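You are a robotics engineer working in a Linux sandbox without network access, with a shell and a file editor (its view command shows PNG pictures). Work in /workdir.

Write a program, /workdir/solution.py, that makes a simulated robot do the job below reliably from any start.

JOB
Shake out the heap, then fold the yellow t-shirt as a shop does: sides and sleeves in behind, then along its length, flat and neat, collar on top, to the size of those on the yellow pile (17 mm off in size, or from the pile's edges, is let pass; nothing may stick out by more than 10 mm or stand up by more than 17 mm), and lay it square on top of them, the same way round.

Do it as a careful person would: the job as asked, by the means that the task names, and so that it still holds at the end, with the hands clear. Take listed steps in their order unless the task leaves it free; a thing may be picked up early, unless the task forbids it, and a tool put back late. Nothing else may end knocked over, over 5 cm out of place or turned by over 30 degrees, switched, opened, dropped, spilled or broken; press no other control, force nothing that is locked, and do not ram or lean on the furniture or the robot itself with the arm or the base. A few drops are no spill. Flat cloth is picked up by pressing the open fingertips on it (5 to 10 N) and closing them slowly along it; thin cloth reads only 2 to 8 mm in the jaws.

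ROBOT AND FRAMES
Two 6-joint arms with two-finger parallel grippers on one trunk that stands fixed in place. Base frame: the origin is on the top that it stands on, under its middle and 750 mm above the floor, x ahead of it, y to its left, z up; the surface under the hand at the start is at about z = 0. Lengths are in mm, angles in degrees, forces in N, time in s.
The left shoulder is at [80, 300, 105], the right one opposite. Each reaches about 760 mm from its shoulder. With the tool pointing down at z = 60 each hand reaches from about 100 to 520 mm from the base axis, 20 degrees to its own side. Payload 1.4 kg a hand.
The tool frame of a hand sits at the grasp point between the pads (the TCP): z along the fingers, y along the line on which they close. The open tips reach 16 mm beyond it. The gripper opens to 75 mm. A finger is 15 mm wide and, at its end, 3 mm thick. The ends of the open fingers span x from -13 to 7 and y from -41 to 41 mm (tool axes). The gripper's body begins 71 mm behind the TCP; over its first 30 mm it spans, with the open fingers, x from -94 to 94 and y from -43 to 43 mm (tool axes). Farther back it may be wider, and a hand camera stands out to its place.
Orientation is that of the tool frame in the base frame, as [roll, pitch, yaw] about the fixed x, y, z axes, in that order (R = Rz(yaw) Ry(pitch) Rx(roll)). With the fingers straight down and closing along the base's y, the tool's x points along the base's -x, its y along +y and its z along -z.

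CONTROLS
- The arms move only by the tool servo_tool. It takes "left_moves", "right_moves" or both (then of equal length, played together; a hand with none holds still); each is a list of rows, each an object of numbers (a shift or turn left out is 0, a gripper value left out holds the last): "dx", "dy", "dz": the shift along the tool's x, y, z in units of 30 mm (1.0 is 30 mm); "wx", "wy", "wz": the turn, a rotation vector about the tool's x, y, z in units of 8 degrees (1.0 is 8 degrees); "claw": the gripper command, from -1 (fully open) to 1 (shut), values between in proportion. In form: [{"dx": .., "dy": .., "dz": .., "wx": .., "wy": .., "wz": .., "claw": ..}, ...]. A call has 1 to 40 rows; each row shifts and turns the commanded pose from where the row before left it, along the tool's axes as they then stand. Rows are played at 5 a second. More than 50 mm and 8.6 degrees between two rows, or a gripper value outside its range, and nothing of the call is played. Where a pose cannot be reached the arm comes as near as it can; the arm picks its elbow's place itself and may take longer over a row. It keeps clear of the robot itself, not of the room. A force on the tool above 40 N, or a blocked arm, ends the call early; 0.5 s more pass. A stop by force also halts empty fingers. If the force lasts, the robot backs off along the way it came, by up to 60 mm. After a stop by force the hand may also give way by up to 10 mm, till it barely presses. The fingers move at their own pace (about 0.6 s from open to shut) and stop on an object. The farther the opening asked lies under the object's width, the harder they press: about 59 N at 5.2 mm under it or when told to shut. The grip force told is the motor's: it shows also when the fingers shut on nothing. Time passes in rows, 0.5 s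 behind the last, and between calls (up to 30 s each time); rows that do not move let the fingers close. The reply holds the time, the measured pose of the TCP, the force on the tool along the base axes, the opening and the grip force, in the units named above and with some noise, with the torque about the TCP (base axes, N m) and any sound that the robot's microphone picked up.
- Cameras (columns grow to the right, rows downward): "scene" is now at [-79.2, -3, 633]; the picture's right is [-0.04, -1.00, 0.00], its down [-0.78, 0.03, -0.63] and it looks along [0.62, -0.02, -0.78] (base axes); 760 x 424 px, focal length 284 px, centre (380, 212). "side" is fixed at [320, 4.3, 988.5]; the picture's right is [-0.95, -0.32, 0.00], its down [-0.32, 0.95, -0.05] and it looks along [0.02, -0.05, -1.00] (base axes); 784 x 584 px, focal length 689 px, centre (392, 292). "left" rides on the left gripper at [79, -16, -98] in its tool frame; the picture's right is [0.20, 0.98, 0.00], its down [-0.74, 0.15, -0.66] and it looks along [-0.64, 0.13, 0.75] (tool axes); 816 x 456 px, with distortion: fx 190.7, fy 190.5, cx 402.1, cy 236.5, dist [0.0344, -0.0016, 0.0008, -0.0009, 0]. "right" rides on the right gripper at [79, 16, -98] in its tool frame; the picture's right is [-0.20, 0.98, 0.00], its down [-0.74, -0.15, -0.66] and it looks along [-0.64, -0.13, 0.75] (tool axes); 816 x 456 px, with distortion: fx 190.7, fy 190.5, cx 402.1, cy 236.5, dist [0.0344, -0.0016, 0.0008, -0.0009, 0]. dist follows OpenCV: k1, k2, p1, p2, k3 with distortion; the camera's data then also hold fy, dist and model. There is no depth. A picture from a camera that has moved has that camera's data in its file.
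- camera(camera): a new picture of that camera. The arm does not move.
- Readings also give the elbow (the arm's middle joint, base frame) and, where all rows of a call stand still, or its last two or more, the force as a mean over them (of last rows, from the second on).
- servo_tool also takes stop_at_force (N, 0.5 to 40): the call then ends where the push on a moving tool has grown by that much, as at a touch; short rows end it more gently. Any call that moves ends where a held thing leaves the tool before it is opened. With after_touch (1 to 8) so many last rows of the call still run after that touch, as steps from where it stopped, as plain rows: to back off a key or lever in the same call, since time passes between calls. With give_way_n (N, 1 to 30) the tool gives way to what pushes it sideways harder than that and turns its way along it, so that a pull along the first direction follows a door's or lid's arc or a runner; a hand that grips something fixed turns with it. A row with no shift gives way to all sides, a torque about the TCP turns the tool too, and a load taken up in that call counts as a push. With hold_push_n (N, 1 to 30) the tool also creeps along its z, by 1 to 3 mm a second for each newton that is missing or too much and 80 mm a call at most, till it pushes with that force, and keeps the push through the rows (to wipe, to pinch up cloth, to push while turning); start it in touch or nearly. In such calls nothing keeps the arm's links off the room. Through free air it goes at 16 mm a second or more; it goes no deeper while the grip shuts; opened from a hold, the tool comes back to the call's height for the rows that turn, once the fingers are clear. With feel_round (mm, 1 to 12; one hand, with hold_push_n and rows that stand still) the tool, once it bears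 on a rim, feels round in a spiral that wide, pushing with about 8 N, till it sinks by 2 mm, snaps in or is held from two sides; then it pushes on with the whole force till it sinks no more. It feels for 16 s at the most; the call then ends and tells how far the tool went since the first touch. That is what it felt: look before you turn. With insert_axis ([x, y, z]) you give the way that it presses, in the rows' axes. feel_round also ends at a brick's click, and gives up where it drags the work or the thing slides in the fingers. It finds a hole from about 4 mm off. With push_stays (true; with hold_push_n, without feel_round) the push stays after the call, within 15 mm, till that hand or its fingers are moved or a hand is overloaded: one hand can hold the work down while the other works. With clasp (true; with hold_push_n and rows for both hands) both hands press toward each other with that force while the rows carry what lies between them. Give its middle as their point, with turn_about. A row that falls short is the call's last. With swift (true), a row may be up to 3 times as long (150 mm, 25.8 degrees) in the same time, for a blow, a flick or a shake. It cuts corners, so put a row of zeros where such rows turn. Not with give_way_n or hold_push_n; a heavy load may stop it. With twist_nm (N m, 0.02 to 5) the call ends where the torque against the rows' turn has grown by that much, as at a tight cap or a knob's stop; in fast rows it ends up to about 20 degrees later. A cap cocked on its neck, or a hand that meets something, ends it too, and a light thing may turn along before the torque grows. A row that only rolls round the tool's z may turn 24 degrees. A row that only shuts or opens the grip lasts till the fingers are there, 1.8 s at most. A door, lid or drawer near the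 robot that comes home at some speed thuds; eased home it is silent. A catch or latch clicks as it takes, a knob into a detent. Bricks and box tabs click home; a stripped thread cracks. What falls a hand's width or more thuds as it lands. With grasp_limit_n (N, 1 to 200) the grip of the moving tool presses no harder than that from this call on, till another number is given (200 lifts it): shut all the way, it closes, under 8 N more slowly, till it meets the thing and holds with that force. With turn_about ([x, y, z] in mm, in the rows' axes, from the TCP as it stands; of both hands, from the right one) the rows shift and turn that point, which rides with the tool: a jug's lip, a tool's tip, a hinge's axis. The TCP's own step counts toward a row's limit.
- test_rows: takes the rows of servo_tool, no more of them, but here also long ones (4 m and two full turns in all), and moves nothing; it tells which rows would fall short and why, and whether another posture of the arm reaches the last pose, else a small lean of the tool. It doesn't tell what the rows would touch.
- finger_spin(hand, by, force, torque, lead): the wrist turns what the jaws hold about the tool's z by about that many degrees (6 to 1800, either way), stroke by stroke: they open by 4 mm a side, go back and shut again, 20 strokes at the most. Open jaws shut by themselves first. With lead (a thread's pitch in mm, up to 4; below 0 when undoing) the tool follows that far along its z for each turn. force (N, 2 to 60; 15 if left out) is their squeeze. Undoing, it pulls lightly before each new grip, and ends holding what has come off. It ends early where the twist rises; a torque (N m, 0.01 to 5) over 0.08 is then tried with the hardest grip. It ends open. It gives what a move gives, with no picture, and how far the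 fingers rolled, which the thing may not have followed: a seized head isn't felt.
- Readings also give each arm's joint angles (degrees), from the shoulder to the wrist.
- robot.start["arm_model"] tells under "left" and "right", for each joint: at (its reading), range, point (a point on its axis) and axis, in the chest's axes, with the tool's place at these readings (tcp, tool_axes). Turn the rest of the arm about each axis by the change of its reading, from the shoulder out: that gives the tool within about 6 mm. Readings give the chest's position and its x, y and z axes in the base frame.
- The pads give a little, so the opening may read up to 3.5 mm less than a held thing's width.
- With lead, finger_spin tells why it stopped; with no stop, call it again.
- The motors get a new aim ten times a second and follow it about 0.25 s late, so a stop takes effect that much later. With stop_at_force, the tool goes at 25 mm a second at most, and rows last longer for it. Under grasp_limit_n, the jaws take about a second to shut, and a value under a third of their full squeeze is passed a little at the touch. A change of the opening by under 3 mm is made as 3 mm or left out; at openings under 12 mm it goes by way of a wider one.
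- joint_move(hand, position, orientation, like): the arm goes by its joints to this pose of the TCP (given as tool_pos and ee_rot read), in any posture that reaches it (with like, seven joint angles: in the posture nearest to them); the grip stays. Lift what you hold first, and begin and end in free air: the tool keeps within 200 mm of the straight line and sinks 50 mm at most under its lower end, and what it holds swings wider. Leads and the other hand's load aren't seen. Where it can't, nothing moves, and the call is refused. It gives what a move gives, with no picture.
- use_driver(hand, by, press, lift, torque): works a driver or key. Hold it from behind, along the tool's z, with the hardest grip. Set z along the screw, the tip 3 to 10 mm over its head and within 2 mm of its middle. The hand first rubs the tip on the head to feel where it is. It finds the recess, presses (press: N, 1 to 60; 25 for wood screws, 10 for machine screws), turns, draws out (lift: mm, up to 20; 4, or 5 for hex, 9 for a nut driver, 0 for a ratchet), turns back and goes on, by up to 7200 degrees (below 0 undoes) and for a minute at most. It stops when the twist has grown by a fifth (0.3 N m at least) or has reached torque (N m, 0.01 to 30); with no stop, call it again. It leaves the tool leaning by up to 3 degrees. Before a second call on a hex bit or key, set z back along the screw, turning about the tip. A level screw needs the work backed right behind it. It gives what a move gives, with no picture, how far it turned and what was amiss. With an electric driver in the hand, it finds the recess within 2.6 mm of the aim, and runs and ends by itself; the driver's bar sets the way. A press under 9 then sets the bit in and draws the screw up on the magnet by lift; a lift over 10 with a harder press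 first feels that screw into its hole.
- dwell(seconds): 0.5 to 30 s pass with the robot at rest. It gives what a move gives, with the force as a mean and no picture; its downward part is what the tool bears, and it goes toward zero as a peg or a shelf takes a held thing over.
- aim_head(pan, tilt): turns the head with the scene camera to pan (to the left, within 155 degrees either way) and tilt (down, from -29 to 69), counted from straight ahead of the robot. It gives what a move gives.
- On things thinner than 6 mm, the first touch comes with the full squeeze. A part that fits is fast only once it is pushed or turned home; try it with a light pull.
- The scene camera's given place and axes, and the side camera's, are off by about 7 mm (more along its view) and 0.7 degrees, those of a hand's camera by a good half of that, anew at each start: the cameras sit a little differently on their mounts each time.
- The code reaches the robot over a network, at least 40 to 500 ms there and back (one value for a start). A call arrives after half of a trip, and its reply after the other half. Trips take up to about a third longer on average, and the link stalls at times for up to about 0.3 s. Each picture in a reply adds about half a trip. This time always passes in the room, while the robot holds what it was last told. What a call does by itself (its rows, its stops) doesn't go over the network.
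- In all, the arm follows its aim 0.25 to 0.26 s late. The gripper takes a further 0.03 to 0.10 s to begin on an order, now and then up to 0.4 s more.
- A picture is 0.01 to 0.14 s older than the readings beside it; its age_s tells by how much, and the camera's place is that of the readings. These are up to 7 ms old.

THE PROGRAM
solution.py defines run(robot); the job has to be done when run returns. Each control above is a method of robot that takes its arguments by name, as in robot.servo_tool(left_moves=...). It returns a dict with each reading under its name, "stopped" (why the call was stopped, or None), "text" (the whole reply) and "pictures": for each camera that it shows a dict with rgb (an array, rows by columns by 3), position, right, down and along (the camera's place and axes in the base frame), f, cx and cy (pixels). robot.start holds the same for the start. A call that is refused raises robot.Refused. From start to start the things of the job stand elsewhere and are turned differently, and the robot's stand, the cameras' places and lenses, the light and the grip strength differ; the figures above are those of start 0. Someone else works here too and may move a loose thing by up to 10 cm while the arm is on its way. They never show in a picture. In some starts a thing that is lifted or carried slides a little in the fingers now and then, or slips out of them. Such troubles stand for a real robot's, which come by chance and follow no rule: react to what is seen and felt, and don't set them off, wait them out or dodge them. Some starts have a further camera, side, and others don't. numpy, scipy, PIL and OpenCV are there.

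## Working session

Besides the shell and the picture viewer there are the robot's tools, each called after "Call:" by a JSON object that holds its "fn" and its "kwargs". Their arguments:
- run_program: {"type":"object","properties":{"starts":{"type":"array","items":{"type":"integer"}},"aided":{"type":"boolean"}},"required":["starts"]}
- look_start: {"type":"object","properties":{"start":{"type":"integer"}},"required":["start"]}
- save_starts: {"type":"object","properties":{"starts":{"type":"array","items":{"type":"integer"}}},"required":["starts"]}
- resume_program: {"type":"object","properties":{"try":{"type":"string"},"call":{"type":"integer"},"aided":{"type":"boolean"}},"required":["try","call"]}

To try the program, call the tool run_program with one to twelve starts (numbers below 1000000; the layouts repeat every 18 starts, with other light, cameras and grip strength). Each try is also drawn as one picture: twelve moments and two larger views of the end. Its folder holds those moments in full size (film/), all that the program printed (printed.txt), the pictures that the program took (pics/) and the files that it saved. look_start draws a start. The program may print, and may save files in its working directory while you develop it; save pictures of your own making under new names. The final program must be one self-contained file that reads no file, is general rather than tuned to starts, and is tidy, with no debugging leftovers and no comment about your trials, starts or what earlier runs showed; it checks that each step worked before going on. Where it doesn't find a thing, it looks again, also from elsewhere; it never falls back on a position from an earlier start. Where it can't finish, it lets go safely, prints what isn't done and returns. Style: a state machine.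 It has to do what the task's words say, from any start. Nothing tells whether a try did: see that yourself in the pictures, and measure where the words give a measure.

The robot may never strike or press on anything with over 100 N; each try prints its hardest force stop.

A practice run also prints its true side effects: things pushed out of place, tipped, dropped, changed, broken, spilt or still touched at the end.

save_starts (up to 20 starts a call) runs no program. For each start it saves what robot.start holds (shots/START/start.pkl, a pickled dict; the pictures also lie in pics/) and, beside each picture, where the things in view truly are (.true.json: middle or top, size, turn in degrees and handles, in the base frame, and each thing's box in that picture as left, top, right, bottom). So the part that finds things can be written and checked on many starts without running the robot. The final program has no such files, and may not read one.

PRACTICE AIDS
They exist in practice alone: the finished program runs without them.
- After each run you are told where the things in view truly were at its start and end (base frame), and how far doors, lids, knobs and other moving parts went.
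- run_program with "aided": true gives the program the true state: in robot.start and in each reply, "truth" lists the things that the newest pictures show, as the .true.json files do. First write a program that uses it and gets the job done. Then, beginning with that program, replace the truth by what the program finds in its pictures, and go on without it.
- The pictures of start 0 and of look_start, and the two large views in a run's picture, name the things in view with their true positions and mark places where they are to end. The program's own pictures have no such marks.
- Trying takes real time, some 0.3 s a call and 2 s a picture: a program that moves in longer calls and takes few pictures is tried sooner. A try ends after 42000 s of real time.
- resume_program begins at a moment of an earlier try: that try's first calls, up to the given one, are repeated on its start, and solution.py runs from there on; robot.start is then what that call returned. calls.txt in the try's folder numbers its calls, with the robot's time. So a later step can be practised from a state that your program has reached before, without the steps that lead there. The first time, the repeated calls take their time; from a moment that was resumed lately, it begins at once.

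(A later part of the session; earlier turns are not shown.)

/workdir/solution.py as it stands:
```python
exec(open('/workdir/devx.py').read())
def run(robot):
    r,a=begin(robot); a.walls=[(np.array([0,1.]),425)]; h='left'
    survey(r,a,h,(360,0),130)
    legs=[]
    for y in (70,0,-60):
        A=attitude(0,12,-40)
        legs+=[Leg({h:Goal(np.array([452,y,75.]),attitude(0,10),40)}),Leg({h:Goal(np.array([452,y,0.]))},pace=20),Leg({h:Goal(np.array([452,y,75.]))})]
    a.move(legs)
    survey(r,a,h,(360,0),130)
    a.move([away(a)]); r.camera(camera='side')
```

View /workdir/v/a.png

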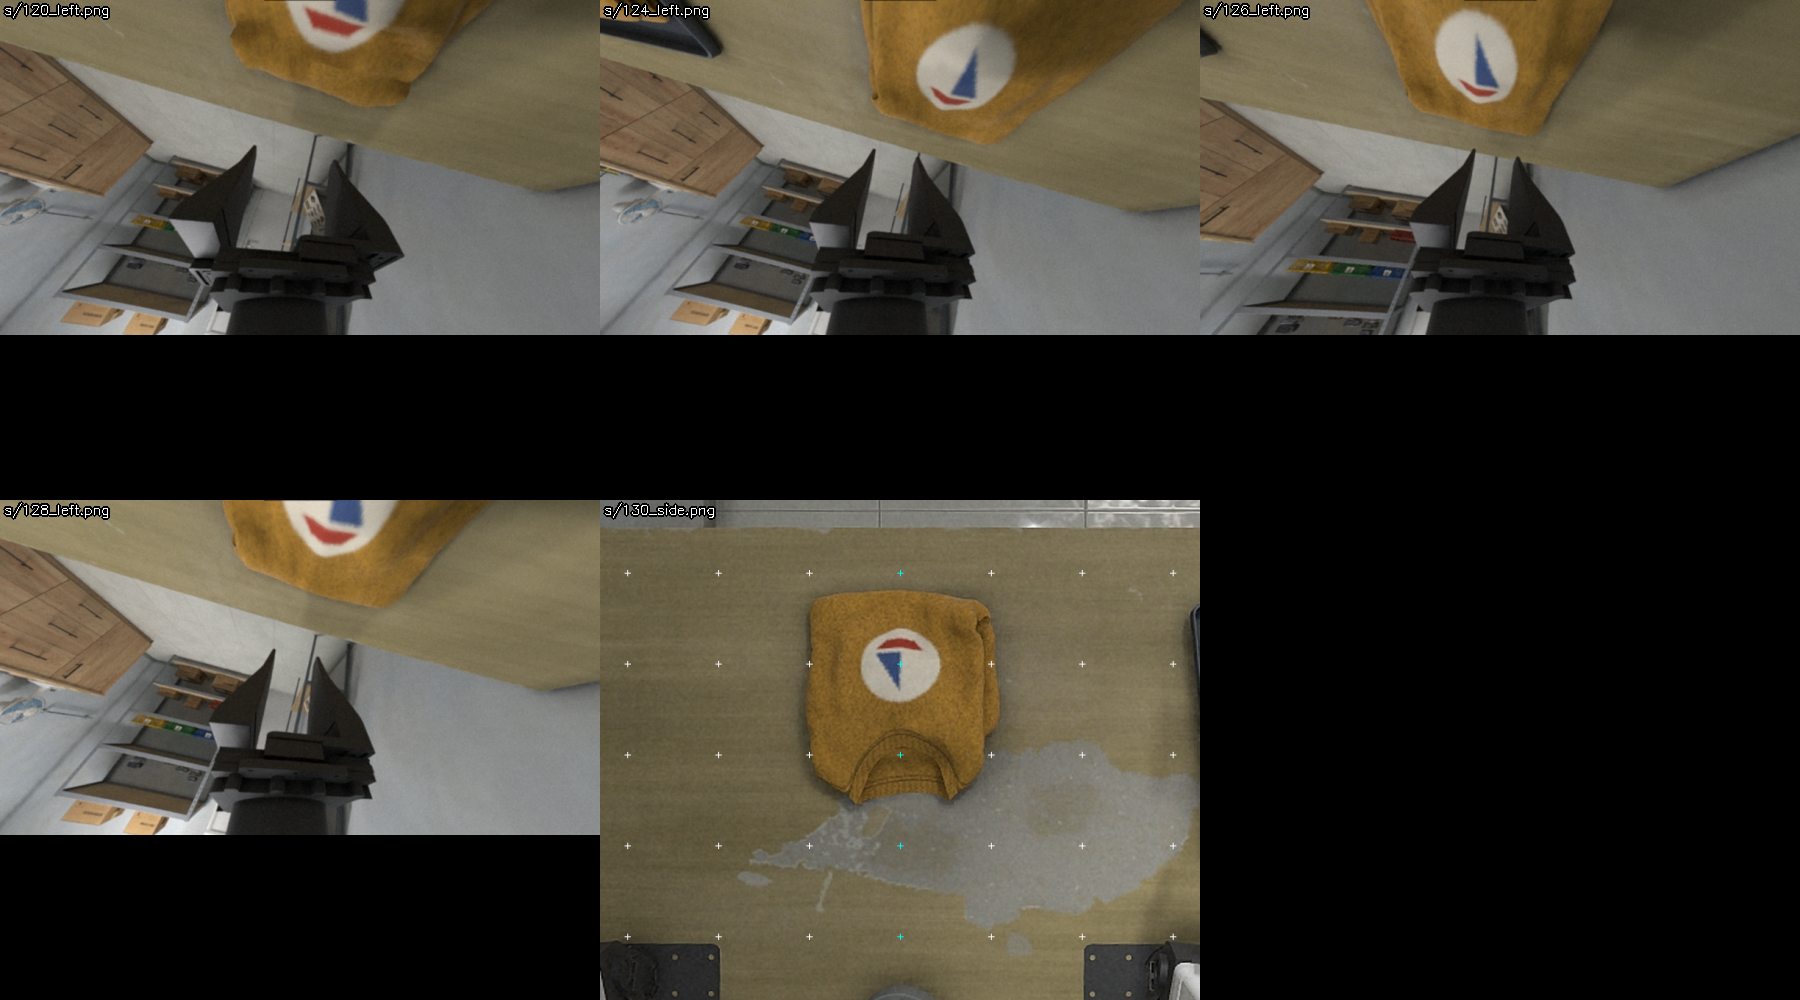

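```bash
cd /workdir && ls && cat src/a_arm.py src/b_motion.py
```

```text
__pycache__
dev.py
devx.py
fake.py
fitballs.py
kin.py
last.py
montage.py
pics
probe.py
runs
shots
show.py
slots
solution.py
src
start0
v
vis.py
"""Shakes out a heaped t-shirt, folds it as a shop does and lays it on the pile of folded ones."""
import cv2
import numpy as np
from scipy import ndimage, optimize
from scipy.spatial.transform import Rotation

# ------------------------------------------------------------------ geometry

UP = np.array([0.0, 0.0, 1.0])


def unit(v):
    v = np.asarray(v, float)
    return v / np.maximum(np.linalg.norm(v, axis=-1, keepdims=True), 1e-9)


def direction(degrees):
    return np.array([np.cos(np.radians(degrees)), np.sin(np.radians(degrees))])


def bearing(v):
    return float(np.degrees(np.arctan2(v[1], v[0])))


def wrap(degrees):
    return (degrees + 180.0) % 360.0 - 180.0


def at(xy, z):
    return np.array([xy[0], xy[1], z], float)


def turn2(degrees):
    c, s = direction(degrees)
    return np.array([[c, -s], [s, c]])


def rotation(vectors):
    """Rotation matrices for an array of rotation vectors in degrees."""
    vectors = np.asarray(vectors, float)
    return Rotation.from_rotvec(vectors.reshape(-1, 3), degrees=True).as_matrix().reshape(vectors.shape + (3,))


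def rotation_vector(matrices):
    return Rotation.from_matrix(matrices).as_rotvec(degrees=True)


def attitude(heading, lean=0.0, toward=None):
    """A hand's attitude: the swing of its fingertips from straight down (x, y), and its heading.

    The fingers close across the heading, and the hand's camera rides behind it."""
    return np.append(lean * direction(heading if toward is None else toward), heading)


def tool_frame(swing, heading):
    nil = np.zeros_like(swing[..., 0])
    lean = rotation(np.stack([swing[..., 1], -swing[..., 0], nil], -1))
    return lean @ (rotation(np.asarray(heading)[..., None] * UP) * [-1, 1, -1])


def attitude_of(frame):
    z = frame[:, 2]
    swing = unit(z[:2]) * np.degrees(np.arccos(np.clip(-z[2], -1, 1)))
    return np.append(swing, bearing(-tool_frame(swing, 0.0).T[0] @ frame[:, :2] * [-1, -1]))


# ------------------------------------------------------------------ the arms

HANDS = ("left", "right")
SIDE = {"left": 1.0, "right": -1.0}
OTHER = {"left": "right", "right": "left"}
UPPER_ARM, FOREARM, FOREARM_BEND, WRIST, HAND, HAND_OFFSET = 264.0, 252.2, 13.8, 74.0, 166.3, 44.0
JOINT_RANGE = np.array([[-148, 148], [-88, 118], [2, 175], [-88, 88], [-88, 88], [-118, 118]], float)
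TIP = 16.0
# Balls (x, y, z, radius) that cover the gripper and its camera, in the left tool's frame.
HAND_BALLS = np.array([[-4, 0, 8, 10], [-8, 53, -36, 11], [-12, -52, -28, 14], [-82, 46, -57, 11],
                       [-85, -51, -60, 12], [-45, 0, -140, 30], [90, -20, -103, 10], [29, -10, -120, 8]], float)
# Radii of the balls on the wrist, its motor, the forearm's end, the forearm, the elbow and the upper arm.
ARM_RADII = np.array([41, 41, 56, 30, 46, 62, 43, 43], float)
BALL_RADII = np.concatenate([HAND_BALLS[:, 3], ARM_RADII])


def shoulder(hand):
    return np.array([60.0, 300.0 * SIDE[hand], 105.0])


def solve_arm(hand, pos, rot):
    """For arrays of tool poses: the room left to the joint limits, and the balls that cover the arm."""
    x, z = rot[..., 0], rot[..., 2]
    base = shoulder(hand)
    wrist = pos - HAND * z - HAND_OFFSET * x
    w = wrist - base
    out = unit(w * [1, 1, 0])
    across = np.stack([-out[..., 1], out[..., 0], out[..., 2]], -1)
    pitch = np.arctan2((z * out).sum(-1), z[..., 2])
    pitch = np.where(pitch < -np.pi / 2, pitch + 2 * np.pi, pitch)
    sin, cos = np.sin(pitch)[..., None], np.cos(pitch)[..., None]
    r = (w * out).sum(-1) - 20.0 - WRIST * sin[..., 0]
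    h = w[..., 2] - WRIST * cos[..., 0]
    span = np.hypot(r, h)
    bend = np.arccos(np.clip((span ** 2 - UPPER_ARM ** 2 - FOREARM ** 2) / (2 * UPPER_ARM * FOREARM), -1, 1))
    lift = np.arctan2(r, h) - np.arctan2(FOREARM * np.sin(bend), UPPER_ARM + FOREARM * np.cos(bend))
    unrolled = cos * out - sin * UP
    roll = np.arctan2((np.cross(unrolled, x) * z).sum(-1), (unrolled * x).sum(-1))
    joints = np.degrees(np.stack([np.arctan2(out[..., 1], out[..., 0]), lift, bend, pitch - lift - bend,
                                  np.arcsin(np.clip((z * across).sum(-1), -1, 1)), roll], -1))
    joints += [0, 0, FOREARM_BEND, -FOREARM_BEND, 0, 0]
    slack = np.minimum(joints - JOINT_RANGE[:, 0], JOINT_RANGE[:, 1] - joints).min(-1)
    slack = np.minimum(slack, (UPPER_ARM + FOREARM - span) / 2)
    root = base + 20.0 * out
    elbow = root + UPPER_ARM * (np.sin(lift)[..., None] * out + np.cos(lift)[..., None] * UP)
    knuckle = wrist - WRIST * (sin * out + cos * UP)
    local = HAND_BALLS[:, :3] * [1, SIDE[hand], 1]
    on_hand = pos[..., None, :] + local @ np.swapaxes(rot, -1, -2)
    on_arm = np.stack([wrist, wrist - 62 * unrolled, knuckle, (2 * knuckle + elbow) / 3, (knuckle + 2 * elbow) / 3,
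                       elbow, (2 * elbow + root) / 3, (elbow + 2 * root) / 3], -2)
    return slack, np.concatenate([on_hand, on_arm], -2)


def body_gap(hand, balls):
    """Distance of an arm from the head's post, the arms' bases and plates, and its own upper arm."""
    n = len(HAND_BALLS)
    x, y, z = balls[..., 0], balls[..., 1], balls[..., 2]
    post = np.minimum(np.hypot(x + 0.3 * z, y) - 34, np.sqrt(x * x + y * y + np.maximum(z - 71, 0) ** 2) - 48)
    ahead, above = (x - 60) ** 2, np.maximum(z - 95, 0) ** 2
    plates = np.sqrt(ahead + np.maximum(abs(abs(y) - 300) - 87, 0) ** 2 + z * z) - 68
    other = np.sqrt(ahead + (y + 300 * SIDE[hand]) ** 2 + above) - 73
    own = np.sqrt(ahead + (y - 300 * SIDE[hand]) ** 2 + above) - 73
    gap = (np.minimum(post, other) - BALL_RADII).min(-1)
    gap = np.minimum(gap, (np.minimum(own, plates) - BALL_RADII)[..., :n + 3].min(-1))
    return np.minimum(gap, ball_gap(balls[..., :n, :], balls[..., -3:, :], BALL_RADII[:n], BALL_RADII[-3:]))


def ball_gap(a, b, radii_a=BALL_RADII, radii_b=BALL_RADII):
    square = (a * a).sum(-1)[..., :, None] + (b * b).sum(-1)[..., None, :] - 2 * a @ np.swapaxes(b, -1, -2)
    return (np.sqrt(np.maximum(square, 0)) - radii_a[:, None] - radii_b).min((-1, -2))


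# ------------------------------------------------------------------ moving

OPEN_GAP = 75.0
EXTRA_LEAN = np.arange(-30.0, 116.0, 5.0)
EXTRA_TWIST = np.arange(-48.0, 49.0, 8.0)
SLACK_WANTED, GAP_WANTED = 7.0, 18.0


class Trouble(Exception):
    """A step did not work; the state machine looks afresh."""


class Goal:
    """Where a hand is to be at the end of a leg. What is None stays; a firm attitude is not to be bent."""

    def __init__(self, pos=None, att=None, gap=None, firm=False):
        self.pos, self.att, self.gap, self.firm = pos, att, gap, firm


class Leg:
    """A straight piece of a move, for one or both hands, at so many mm a row."""

    def __init__(self, goals, pace=46.0, rows=1):
        self.goals, self.pace, self.rows = goals, pace, rows


def radial(hand, pos):
    return unit(np.asarray(pos)[..., :2] - shoulder(hand)[:2])


class Arms:
    """Plans and plays moves in the base frame, and keeps track of the commanded poses."""

    def __init__(self, robot):
        self.robot = robot
        self.reading = robot.start
        self.pos, self.att = {}, {}
        self.gap = {hand: OPEN_GAP if self.opening(hand) > 20 else 0.0 for hand in HANDS}
        self.walls = []
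        for hand in HANDS:
            self.adopt_reading(hand)

    def tcp(self, hand):
        return np.array(self.reading[hand + "_tool_pos"], float)

    def frame(self, hand):
        return Rotation.from_euler("xyz", self.reading[hand + "_ee_rot"], degrees=True).as_matrix()

    def opening(self, hand):
        return self.reading[hand + "_finger_gap"]

    def balls(self, hand):
        return solve_arm(hand, self.tcp(hand), self.frame(hand))[1]

    def adopt_reading(self, hand):
        self.pos[hand], self.att[hand] = self.tcp(hand), attitude_of(self.frame(hand))

    def strain(self, hand, pos, frame, other=None):
        """How far poses fall short of the wanted room to the joint limits, the robot and the room; 0 is fine."""
        slack, balls = solve_arm(hand, pos, frame)
        gap = body_gap(hand, balls)
        if other is not None:
            gap = np.minimum(gap, ball_gap(balls, other))
        gap = np.minimum(gap, (balls[..., 3:, 2] - BALL_RADII[3:]).min(-1))
        for normal, offset in self.walls:
            gap = np.minimum(gap, (offset - balls[..., :2] @ normal - BALL_RADII).min(-1))
        return np.maximum(np.maximum((SLACK_WANTED - slack) / SLACK_WANTED, (GAP_WANTED - gap) / GAP_WANTED), 0)

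    def sample(self, legs, start):
        """Cuts legs into short steps: for each hand the positions, the attitudes wished and their firmness."""
        hands = [hand for hand in HANDS if any(hand in leg.goals for leg in legs)]
        track = {hand: [np.concatenate([*start[hand], [1.0]])] for hand in hands}
        ends = []
        for leg in legs:
            last, new = {hand: track[hand][-1] for hand in hands}, {}
            for hand in hands:
                goal = leg.goals.get(hand, Goal(firm=last[hand][6] > 0))
                new[hand] = np.concatenate([last[hand][:3] if goal.pos is None else goal.pos,
                                            last[hand][3:6] if goal.att is None else goal.att, [float(goal.firm)]])
                was, now = (bearing(radial(hand, row[:3])) for row in (last[hand], new[hand]))
                new[hand][5] = last[hand][5] + wrap(now - was) + wrap(new[hand][5] - now) - wrap(last[hand][5] - was)
            steps = int(max(max(np.linalg.norm(new[hand][:3] - last[hand][:3]) / 14,
                                np.linalg.norm(new[hand][3:6] - last[hand][3:6]) / 7) for hand in hands)) + 1
            for hand in hands:
                rows = np.linspace(last[hand], new[hand], steps + 1)[1:]
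                rows[:-1, 6] = min(last[hand][6], new[hand][6]) if len(ends) else 0.0
                track[hand].extend(rows)
            ends.append(len(track[hands[0]]) - 1)
        return {hand: np.array(rows) for hand, rows in track.items()}, ends

    def ease(self, hand, track, other):
        """Leans and twists the hand along a track, as little as will keep the arm clear."""
        pos, att = track[:, :3], track[:, 3:6]
        if self.strain(hand, pos, tool_frame(att[:, :2], att[:, 2]), other)[1:].max() == 0:
            return att
        out = radial(hand, pos)
        swing = att[:, None, None, :2] + EXTRA_LEAN[:, None, None] * out[:, None, None, :]
        frames = tool_frame(swing, att[:, None, None, 2] + EXTRA_TWIST).astype(np.float32)
        strain = self.strain(hand, pos[:, None, None, :], frames, None if other is None else other[:, None, None])
        bent = (EXTRA_LEAN[:, None] / 40) ** 2 + (EXTRA_TWIST / 25) ** 2
        cost = 40 * strain + 60 * strain ** 2 + bent * (1 + 3000 * track[:, 6, None, None])
        total, moves = cost[0] + 1e6 * bent, []
        shifts = [(i, j) for i in (0, -1, 1) for j in (0, -1, 1)]
        for step_cost in cost[1:]:
            padded = np.pad(total, 1, constant_values=1e12)
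            options = np.stack([padded[1 + i:1 + i + bent.shape[0], 1 + j:1 + j + bent.shape[1]]
                                + 0.3 * (abs(i) + abs(j)) for i, j in shifts])
            moves.append(options.argmin(0))
            total = options.min(0) + step_cost
        cells = [np.array(np.unravel_index(total.argmin(), total.shape))]
        for move in moves[::-1]:
            cells.append(cells[-1] + shifts[move[tuple(cells[-1])]])
        cells = np.array(cells[::-1])
        extra = np.stack([EXTRA_LEAN[cells[:, 0]], EXTRA_TWIST[cells[:, 1]]], -1)
        loose = np.flatnonzero(track[:-1, 6] == 0)
        extra[loose] = (extra[loose - 1] + 2 * extra[loose] + extra[loose + 1]) / 4
        return att + np.column_stack([extra[:, :1] * out, extra[:, 1]])

    def plan(self, legs, start=None):
        """Returns the tracks of the hands that move, the steps at which the legs end, and the worst strain."""
        start = start or {hand: (self.pos[hand], self.att[hand]) for hand in HANDS}
        tracks, ends = self.sample(legs, start)

        def arm_along(hand):
            if hand not in tracks:
                pos, att = start[hand]
                return np.repeat(solve_arm(hand, pos, tool_frame(att[:2], att[2]))[1][None], ends[-1] + 1, 0)
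            track = tracks[hand]
            return solve_arm(hand, track[:, :3], tool_frame(track[:, 3:5], track[:, 5]))[1]

        for order, hand in enumerate(tracks):
            other = None if order == 0 and len(tracks) == 2 else arm_along(OTHER[hand])
            tracks[hand][:, 3:6] = self.ease(hand, tracks[hand], other)
        worst = 0.0
        for hand, track in tracks.items():
            strain = self.strain(hand, track[:, :3], tool_frame(track[:, 3:5], track[:, 5]), arm_along(OTHER[hand]))
            worst = max(worst, float(np.where(strain > strain[0], strain, np.minimum(strain, 0.9))[1:].max()))
        return tracks, ends, worst

    def move(self, legs, **options):
        tracks, ends, strain = self.plan(legs)
        if strain > 1.3:
            raise Trouble("no clear way for the arm")
        rows = {hand: [] for hand in tracks}
        first = 0
        for leg, last in zip(legs, ends):
            effort = np.max([np.maximum(np.linalg.norm(np.diff(track[first:last + 1, :3], axis=0), axis=1) / leg.pace,
                                        np.linalg.norm(np.diff(track[first:last + 1, 3:6], axis=0), axis=1) / 8.2)
                             for track in tracks.values()], 0)
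            clock = np.concatenate([[0], np.cumsum(effort + 1e-6)])
            count = max(leg.rows, int(np.ceil(clock[-1] - 1e-3)))
            for hand, track in tracks.items():
                goal = leg.goals.get(hand, Goal())
                gaps = np.linspace(self.gap[hand], self.gap[hand] if goal.gap is None else goal.gap, count + 1)[1:]
                for moment, gap in zip(np.linspace(0, clock[-1], count + 1)[1:], gaps):
                    pose = np.array([np.interp(moment, clock, track[first:last + 1, k]) for k in range(6)])
                    rows[hand].append(self.row_to(hand, pose[:3], pose[3:], gap))
            first = last
        self.play(rows, **options)

    def row_to(self, hand, pos, att, gap):
        frame = tool_frame(self.att[hand][:2], self.att[hand][2])
        shift = frame.T @ (pos - self.pos[hand]) / 30.0
        turn = rotation_vector(frame.T @ tool_frame(att[:2], att[2])) / 8.0
        self.pos[hand], self.att[hand], self.gap[hand] = pos, att, gap
        values = [*shift, *turn, 1.0 - 2.0 * gap / OPEN_GAP]
        return {key: float(value) for key, value in zip(("dx", "dy", "dz", "wx", "wy", "wz", "claw"), values)}

    def play(self, rows, **options):
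        count = len(next(iter(rows.values())))
        for first in range(0, count, 40):
            moves = {hand + "_moves": part[first:first + 40] for hand, part in rows.items()}
            self.reading = self.robot.servo_tool(**moves, **options)
            if self.reading["stopped"]:
                break
        pressing = {hand: self.pos[hand][2] < self.tcp(hand)[2] and self.pos[hand][2] < 70 for hand in rows}
        astray = [hand for hand in rows
                  if np.linalg.norm(self.tcp(hand) - self.pos[hand]) > (45 if pressing[hand] else 28)]
        if self.reading["stopped"] or astray:
            for hand in rows:
                self.adopt_reading(hand)
                self.gap[hand] = self.opening(hand) if self.opening(hand) > 18 else 0.0
            raise Trouble("a move ended short of its goal")
```

```bash
cd /workdir && cat devx.py && cat fake.py && cat vis.py && cat last.py && cat montage.py && cat runs/005_start26/solution.py
```

```text
import time, os, builtins, glob, pickle
for _f in sorted(glob.glob('/workdir/src/[a-b]_*.py')): exec(compile(open(_f).read(),_f,'exec'))
np.set_printoptions(precision=1, suppress=True, linewidth=200)
def log(*a):
    with open('log.txt','a') as f: builtins.print(*a,file=f)
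def variant(): return int(os.getcwd().split('start')[-1].split('_')[0])
def I(v): return np.round(v).astype(int).tolist()
class Spy:
    """logs every call of the robot"""
    def __init__(s,robot): s._r=robot; s.start=robot.start; s.Refused=robot.Refused; s.t0=time.time(); s.truth=robot.start.get('truth'); s.tag=''; s.arms=None; s.n=0; s.cpu=0
    def shirt(s):
        for t in s.truth or []:
            if t['name']=='yellow t-shirt': return t
    def __getattr__(s,name):
        f=getattr(s._r,name)
        def g(**k):
            cpu=time.process_time()-s.cpu; r=f(**k); s.n+=1; cpu2=time.process_time()-s.cpu-cpu; s.cpu=time.process_time()
            if r.get('truth'): s.truth=r['truth']
            o=f"#{s.n} [{time.time()-s.t0:.0f}s c{cpu:.1f}+{cpu2:.1f} t={r.get('t','')}] {name} {k.get('camera','')}{s.tag} {r['stopped'] or ''}"; s.tag=''
            if name=='servo_tool':
                for h in HANDS:
                    if h+'_moves' in k:
                        p=np.array(r[h+'_tool_pos']); o+=f" | {h[0]}{len(k[h+'_moves'])} {I(p)}"+(f" e{I(p-s.arms.pos[h])} a{I(s.arms.att[h])}" if s.arms else '')+f" F{I(r[h+'_wrist_force'])} g{r[h+'_finger_gap']}/{r[h+'_grip_force']:.0f}"
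                ex=[l for l in r['text'].split('\n') if not l.startswith(('t:','left_','right_','chest','head pan','left joints allow','right joints allow'))]
                if ex: o+="\n   >> "+" / ".join(ex)[:400]
            t=s.shirt()
            if t and name=='camera': o+=f" {I(t['own_corners'])} n{I(t['neck'])} open {t['lies_open']} top {t['top_z']}"
            log(o); return r
        return g
def slot(n):
    """a distinct number for each of the runs started together"""
    for i in range(n):
        try:
            os.close(os.open(f'/workdir/slots/{i}',os.O_CREAT|os.O_EXCL)); return i
        except FileExistsError: pass
    return 0
def begin(robot):
    r=Spy(robot); a=Arms(r); r.arms=a; return r,a
def easy(a,h,pos,heading=None,lean0=0):
    pos=np.array(pos,float); b=bearing(radial(h,pos)) if heading is None else heading
    leans=np.arange(lean0,125,2.5)
    fr=tool_frame(leans[:,None]*direction(b),np.full(len(leans),b))
    s=a.strain(h,pos,fr); return attitude(b,leans[np.argmin(s+leans*1e-4)])
def G(a,h,pos,heading=None,lean0=0,gap=None,firm=False): return Goal(np.array(pos,float),easy(a,h,pos,heading,lean0),gap,firm)
def pinch(a,spots,gap=45,z=1,z0=0):
    """spots: hand -> (xy, heading)"""
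    at_={h:easy(a,h,at(xy,60),hd,0) for h,(xy,hd) in spots.items()}
    L=lambda zz,g=None,**k: Leg({h:Goal(at(xy,zz+z0),at_[h],g,True) for h,(xy,hd) in spots.items()},**k)
    return [L(65,gap),L(24,pace=25),L(z,pace=13),L(z,0.0,rows=2)]
def corners(r): return np.array(r.shirt()['own_corners'],float)
def shake(a,hands,amp=100,k=2):
    tops={h:a.pos[h].copy() for h in hands}; rows={h:[] for h in hands}
    for i in range(k):
        for dz in (-amp,0):
            for h in hands: rows[h].append(a.row_to(h,tops[h]+[0,0,dz],a.att[h],a.gap[h]))
    a.play(rows,swift=True)
def away(a): return Leg({h:G(a,h,[330,SIDE[h]*330,230],None,30) for h in HANDS})
def taut(a,limit=270):
    for i in range(8):
        e=sum(SIDE[h]*(a.pos[h][1]-a.tcp(h)[1]) for h in HANDS)
        if e>16 or a.pos['left'][1]>limit: break
        a.move([Leg({h:Goal(a.pos[h]+[0,SIDE[h]*9,0]) for h in HANDS})])
    return (a.tcp('left')[1]-a.tcp('right')[1])/2
def arc(a,ends,height,zend=30,n=4):
    """ends: hand -> (xy, att or None)"""
    legs=[]; p0={h:a.pos[h][:2].copy() for h in ends}; a0={h:a.att[h].copy() for h in ends}
    for k in range(1,n+1):
        f=(1-np.cos(np.pi*k/n))/2; g={}
        for h,(xy,att) in ends.items():
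            R=np.linalg.norm(xy-p0[h])/2
            g[h]=Goal(at(p0[h]+f*(np.array(xy)-p0[h]),zend+height*R*np.sin(np.pi*k/n)),None if att is None else a0[h]+f*(att-a0[h]))
        legs.append(Leg(g,pace=35))
    return legs
def let_go(a,hands,gap=30,up=70): return [Leg({h:Goal(gap=gap) for h in hands}),Leg({h:Goal(a.pos[h]+[0,0,up]) for h in hands})]
def survey(r,a,h,c,z=150):
    for dx,dy in ((0,-35),(0,35),(45,0)):
        a.move([Leg({h:Goal(np.array([c[0]+70+dx,c[1]+dy,z*1.]),attitude(0,5))})]); r.camera(camera=h)
"""dry run of solution.py: kinematics only"""
import sys,numpy as np
from scipy.spatial.transform import Rotation as R_
class Fake:
    class Refused(Exception): pass
    def __init__(s,l=(232,203,85),r=(230,-202,85),gap=4,truth=None):
        s.p={'left':np.array(l,float),'right':np.array(r,float)}; s.R={h:R_.from_euler('xyz',[180,0,180],degrees=True).as_matrix() for h in s.p}; s.g={h:gap for h in s.p}; s.t=0; s.truth=truth; s.start=s.rd()
    def rd(s):
        d=dict(t=round(s.t,1),stopped=None,text='',pictures={},truth=s.truth)
        for h in s.p: d.update({h+'_tool_pos':s.p[h].tolist(),h+'_ee_rot':R_.from_matrix(s.R[h]).as_euler('xyz',degrees=True).tolist(),h+'_finger_gap':round(s.g[h],1),h+'_grip_force':0,h+'_wrist_force':[0,0,0]})
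        return d
    def servo_tool(s,**k):
        for h in s.p:
            for row in k.get(h+'_moves',[]):
                d=np.array([row[x] for x in('dx','dy','dz')])*30; w=np.array([row[x] for x in('wx','wy','wz')])*8
                m=3 if k.get('swift') else 1
                assert np.linalg.norm(d)<=50*m and np.linalg.norm(w)<=8.6*m,(d,w)
                s.p[h]=s.p[h]+s.R[h]@d; s.R[h]=s.R[h]@R_.from_rotvec(w,degrees=True).as_matrix(); s.g[h]=max(4,(1-row['claw'])*37.5)
        s.t+=0.5+0.2*max(len(k.get(h+'_moves',[])) for h in s.p); return s.rd()
    def __getattr__(s,n): return lambda **k: s.rd()
if __name__=='__main__':
    import os; os.makedirs('/tmp/f_start0',exist_ok=True); os.chdir('/tmp/f_start0'); open('log.txt','w')
    ns={}; exec(open('/workdir/solution.py').read(),ns)
    try: ns['run'](Fake(*eval(sys.argv[1]) if len(sys.argv)>1 else ()))
    finally: print(open('log.txt').read())
import numpy as np, cv2, json, glob
def load(f):
    p=json.load(open(f[:-4]+'.json')); p={k:(np.array(v) if isinstance(v,list) else v) for k,v in p.items()}
    p['rgb']=cv2.imread(f)[:,:,::-1].copy(); return p
def project(p,P):
    d=np.asarray(P,float)-p['position']; z=d@p['along']; z=np.where(z>1,z,np.nan)
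    x=d@p['right']/z; y=d@p['down']/z
    if 'dist' in p:
        k1,k2,p1,p2,k3=p['dist']; r2=x*x+y*y; s=1+k1*r2+k2*r2*r2
        s=np.where(r2<9,s,np.nan)
        x,y=x*s+2*p1*x*y+p2*(r2+2*x*x), y*s+p1*(r2+2*y*y)+2*p2*x*y
    return np.stack([p['cx']+p['f']*x,p['cy']+p.get('fy',p['f'])*y],-1)
def top(p,x=(0,600),y=(-400,400),z=0,s=1.0,grid=True,marks=()):
    X,Y=np.meshgrid(np.arange(x[1],x[0],-s),np.arange(y[1],y[0],-s),indexing='ij')
    uv=np.nan_to_num(project(p,np.stack([X,Y,np.full_like(X,z,dtype=float)],-1)),nan=-100).astype(np.float32)
    im=cv2.remap(p['rgb'][:,:,::-1],uv[...,0],uv[...,1],cv2.INTER_CUBIC)
    if grid:
        for gx in range(int(np.ceil(x[0]/100))*100,x[1]+1,100):
            for gy in range(int(np.ceil(y[0]/100))*100,y[1]+1,100):
                cv2.drawMarker(im,(int((y[1]-gy)/s),int((x[1]-gx)/s)),(255,255,255) if gy else (255,255,0),0,7)
    for m in marks: cv2.circle(im,(int((y[1]-m[1])/s),int((x[1]-m[0])/s)),3,(255,0,255),-1)
    return im
import sys
from vis import *; from montage import montage
run=glob.glob(f'runs/{sys.argv[1]}*')[0]; print(open(run+'/log.txt').read())
fs=sorted(glob.glob(run+'/pics/*.png'))[1:]
if len(sys.argv)>2: fs=fs[-int(sys.argv[2]):]
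ims=[top(load(f),(30,580),(-330,330),3,1.0) if 'side' in f else (cv2.imread(f)[:,130:640] if 'scene' in f else cv2.imread(f)) for f in fs]
montage(ims,min(3,len(ims)),600,'v/a.png',[f[-14:] for f in fs])
import sys, cv2, numpy as np
def montage(files, cols, w, out, labels=None):
    ims=[]
    for i,f in enumerate(files):
        im=cv2.imread(f) if isinstance(f,str) else f
        h=int(im.shape[0]*w/im.shape[1]); im=cv2.resize(im,(w,h),interpolation=cv2.INTER_AREA if w<im.shape[1] else cv2.INTER_CUBIC)
        lab=labels[i] if labels else (f[-30:] if isinstance(f,str) else str(i))
        cv2.putText(im,str(lab),(4,14),0,0.45,(0,0,0),3);cv2.putText(im,str(lab),(4,14),0,0.45,(255,255,255),1)
        ims.append(im)
    H=max(i.shape[0] for i in ims)
    ims=[np.pad(i,((0,H-i.shape[0]),(0,0),(0,0))) for i in ims]
    while len(ims)%cols: ims.append(np.zeros_like(ims[0]))
    cv2.imwrite(out,np.vstack([np.hstack(ims[i:i+cols]) for i in range(0,len(ims),cols)]))
if __name__=='__main__':
    montage(sys.argv[4:],int(sys.argv[2]),int(sys.argv[3]),sys.argv[1])
import sys, os
sys.path.insert(0,'/workdir')
from dev import *
def run(robot):
    d=Dev(robot); v=variant()
    c=np.array(d.shirt()['centre']); g=np.array([c[0]-10,c[1]-10,78]); az=d.az('left',g)
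    d.go(dict(left=([380,200,160],tool(-20,20)),right=([330,-330,200],tool(0,30))),dict(left=(g+[0,0,70],tool(az,20))),
         dict(left=(g,tool(az,10))),dict(left=(g-[0,0,2],None,1),n=3),dict(left=(g,),n=1),tag="grab")
    top=np.array([330,40,500.])
    def shake(tops,amp=100,k=2):
        segs=[]
        for i in range(k): segs+=[dict(n=1,**{h:(t-[0,0,amp],) for h,t in tops.items()}),dict(n=1,**{h:(t,) for h,t in tops.items()})]
        d.go(*segs,swift=True,tag="shake")
    d.go(dict(left=(g+[0,0,100],tool(az,35))),dict(left=(top,tool(-44,92))),step=48,tag="lift")
    shake(dict(left=top))
    d.head(0,45); d.cam('scene'); d.log()
    def layout(h,top,sgn):
        c=np.array(d.shirt()['own_corners']); k=int(np.argmin(c[:,2])); z0=top[2]-c[k,2]
        p1=np.array([330,0,z0+5]); p2=np.array([330,sgn*190,z0-130])
        d.go({h:d.pose(h,p1,mintilt=70)},{h:d.pose(h,p2,mintilt=50)},tag="lay")
        d.cam('scene'); d.cam('side'); d.log()
        return k
    def pick(h,k,inward,nclose):
        low=np.array(d.shirt()['own_corners'][k]); xy=low[:2]+inward
        R=d.pose(h,[*xy,60],mintilt=5)[1]
        d.go(*d.pinch_segs({h:(xy,R,-0.3)},nclose=nclose),tag="pinch")
    k=layout('left',top,1)
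    ncl=[2,4,6][v%3]
    pick('right',k,np.array([0,10]),ncl)
    top=np.array([300,-50,540.])
    d.go(dict(right=(d.cmd['right'][0]+[0,0,60],),left=(None,None,-1)),dict(right=([330,-20,200],tool(45,40)),left=([300,330,200],tool(0,30))),dict(right=(top,tool(46,100))),step=48,tag="lift2")
    shake(dict(right=top))
    d.cam('scene'); d.log()
    k2=layout('right',top,-1)
    pick('left',k2,np.array([0,-10]),ncl)
    L=np.array([400,215,420.]); Rr=np.array([400,-215,420.])
    d.go(dict(left=(d.cmd['left'][0]+[0,0,80],)),dict(left=d.pose('left',[380,150,250],mintilt=50),right=d.pose('right',[380,-200,330],mintilt=60)),dict(left=d.pose('left',L,mintilt=85),right=d.pose('right',Rr,mintilt=85)),tag="stretch")
    d.cam('scene'); d.log()
    shake(dict(left=L,right=Rr))
    d.cam('scene'); d.log()
    d.go(dict(left=d.pose('left',[420,215,300],mintilt=60),right=d.pose('right',[420,-215,300],mintilt=60)),dict(left=d.pose('left',[200,205,50],mintilt=20),right=d.pose('right',[200,-205,50],mintilt=20)),tag="lay diag")
    d.head(0,55); d.cam('scene'); d.cam('side'); d.log()
    d.go(dict(right=(None,None,-0.3),n=1),dict(right=(d.cmd['right'][0]+[0,0,90],)),tag="release")
    k3=5-k2 if k2>1 else 2
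    low=np.array(d.shirt()['own_corners'][k3])
    pick('right',k3,np.array([-8,0]),ncl)
    L=np.array([420,205,440.]); Rr=np.array([420,-205,440.])
    d.go(dict(right=(d.cmd['right'][0]+[0,0,80],)),dict(left=d.pose('left',[350,180,200],mintilt=50),right=d.pose('right',[380,-150,200],mintilt=50)),dict(left=d.pose('left',L,mintilt=85),right=d.pose('right',Rr,mintilt=85)),tag="stretch")
    d.head(0,45); d.cam('scene'); d.log()
    shake(dict(left=L,right=Rr))
    d.cam('scene'); d.log()
    d.go(dict(left=d.pose('left',[470,205,370],mintilt=75),right=d.pose('right',[470,-205,370],mintilt=75)),dict(left=d.pose('left',[200,180,60],mintilt=10),right=d.pose('right',[200,-180,60],mintilt=10)),dict(left=d.pose('left',[150,180,35]),right=d.pose('right',[150,-180,35])),tag="lay")
    d.go(dict(left=(None,None,-0.3),right=(None,None,-0.3),n=1),dict(left=d.pose('left',[170,220,130],mintilt=15),right=d.pose('right',[170,-220,130],mintilt=15)),dict(left=([350,330,200],tool(5,30)),right=([350,-330,200],tool(-5,30))),tag="away")
    d.head(0,58); d.cam('scene'); d.cam('side'); d.log()
```

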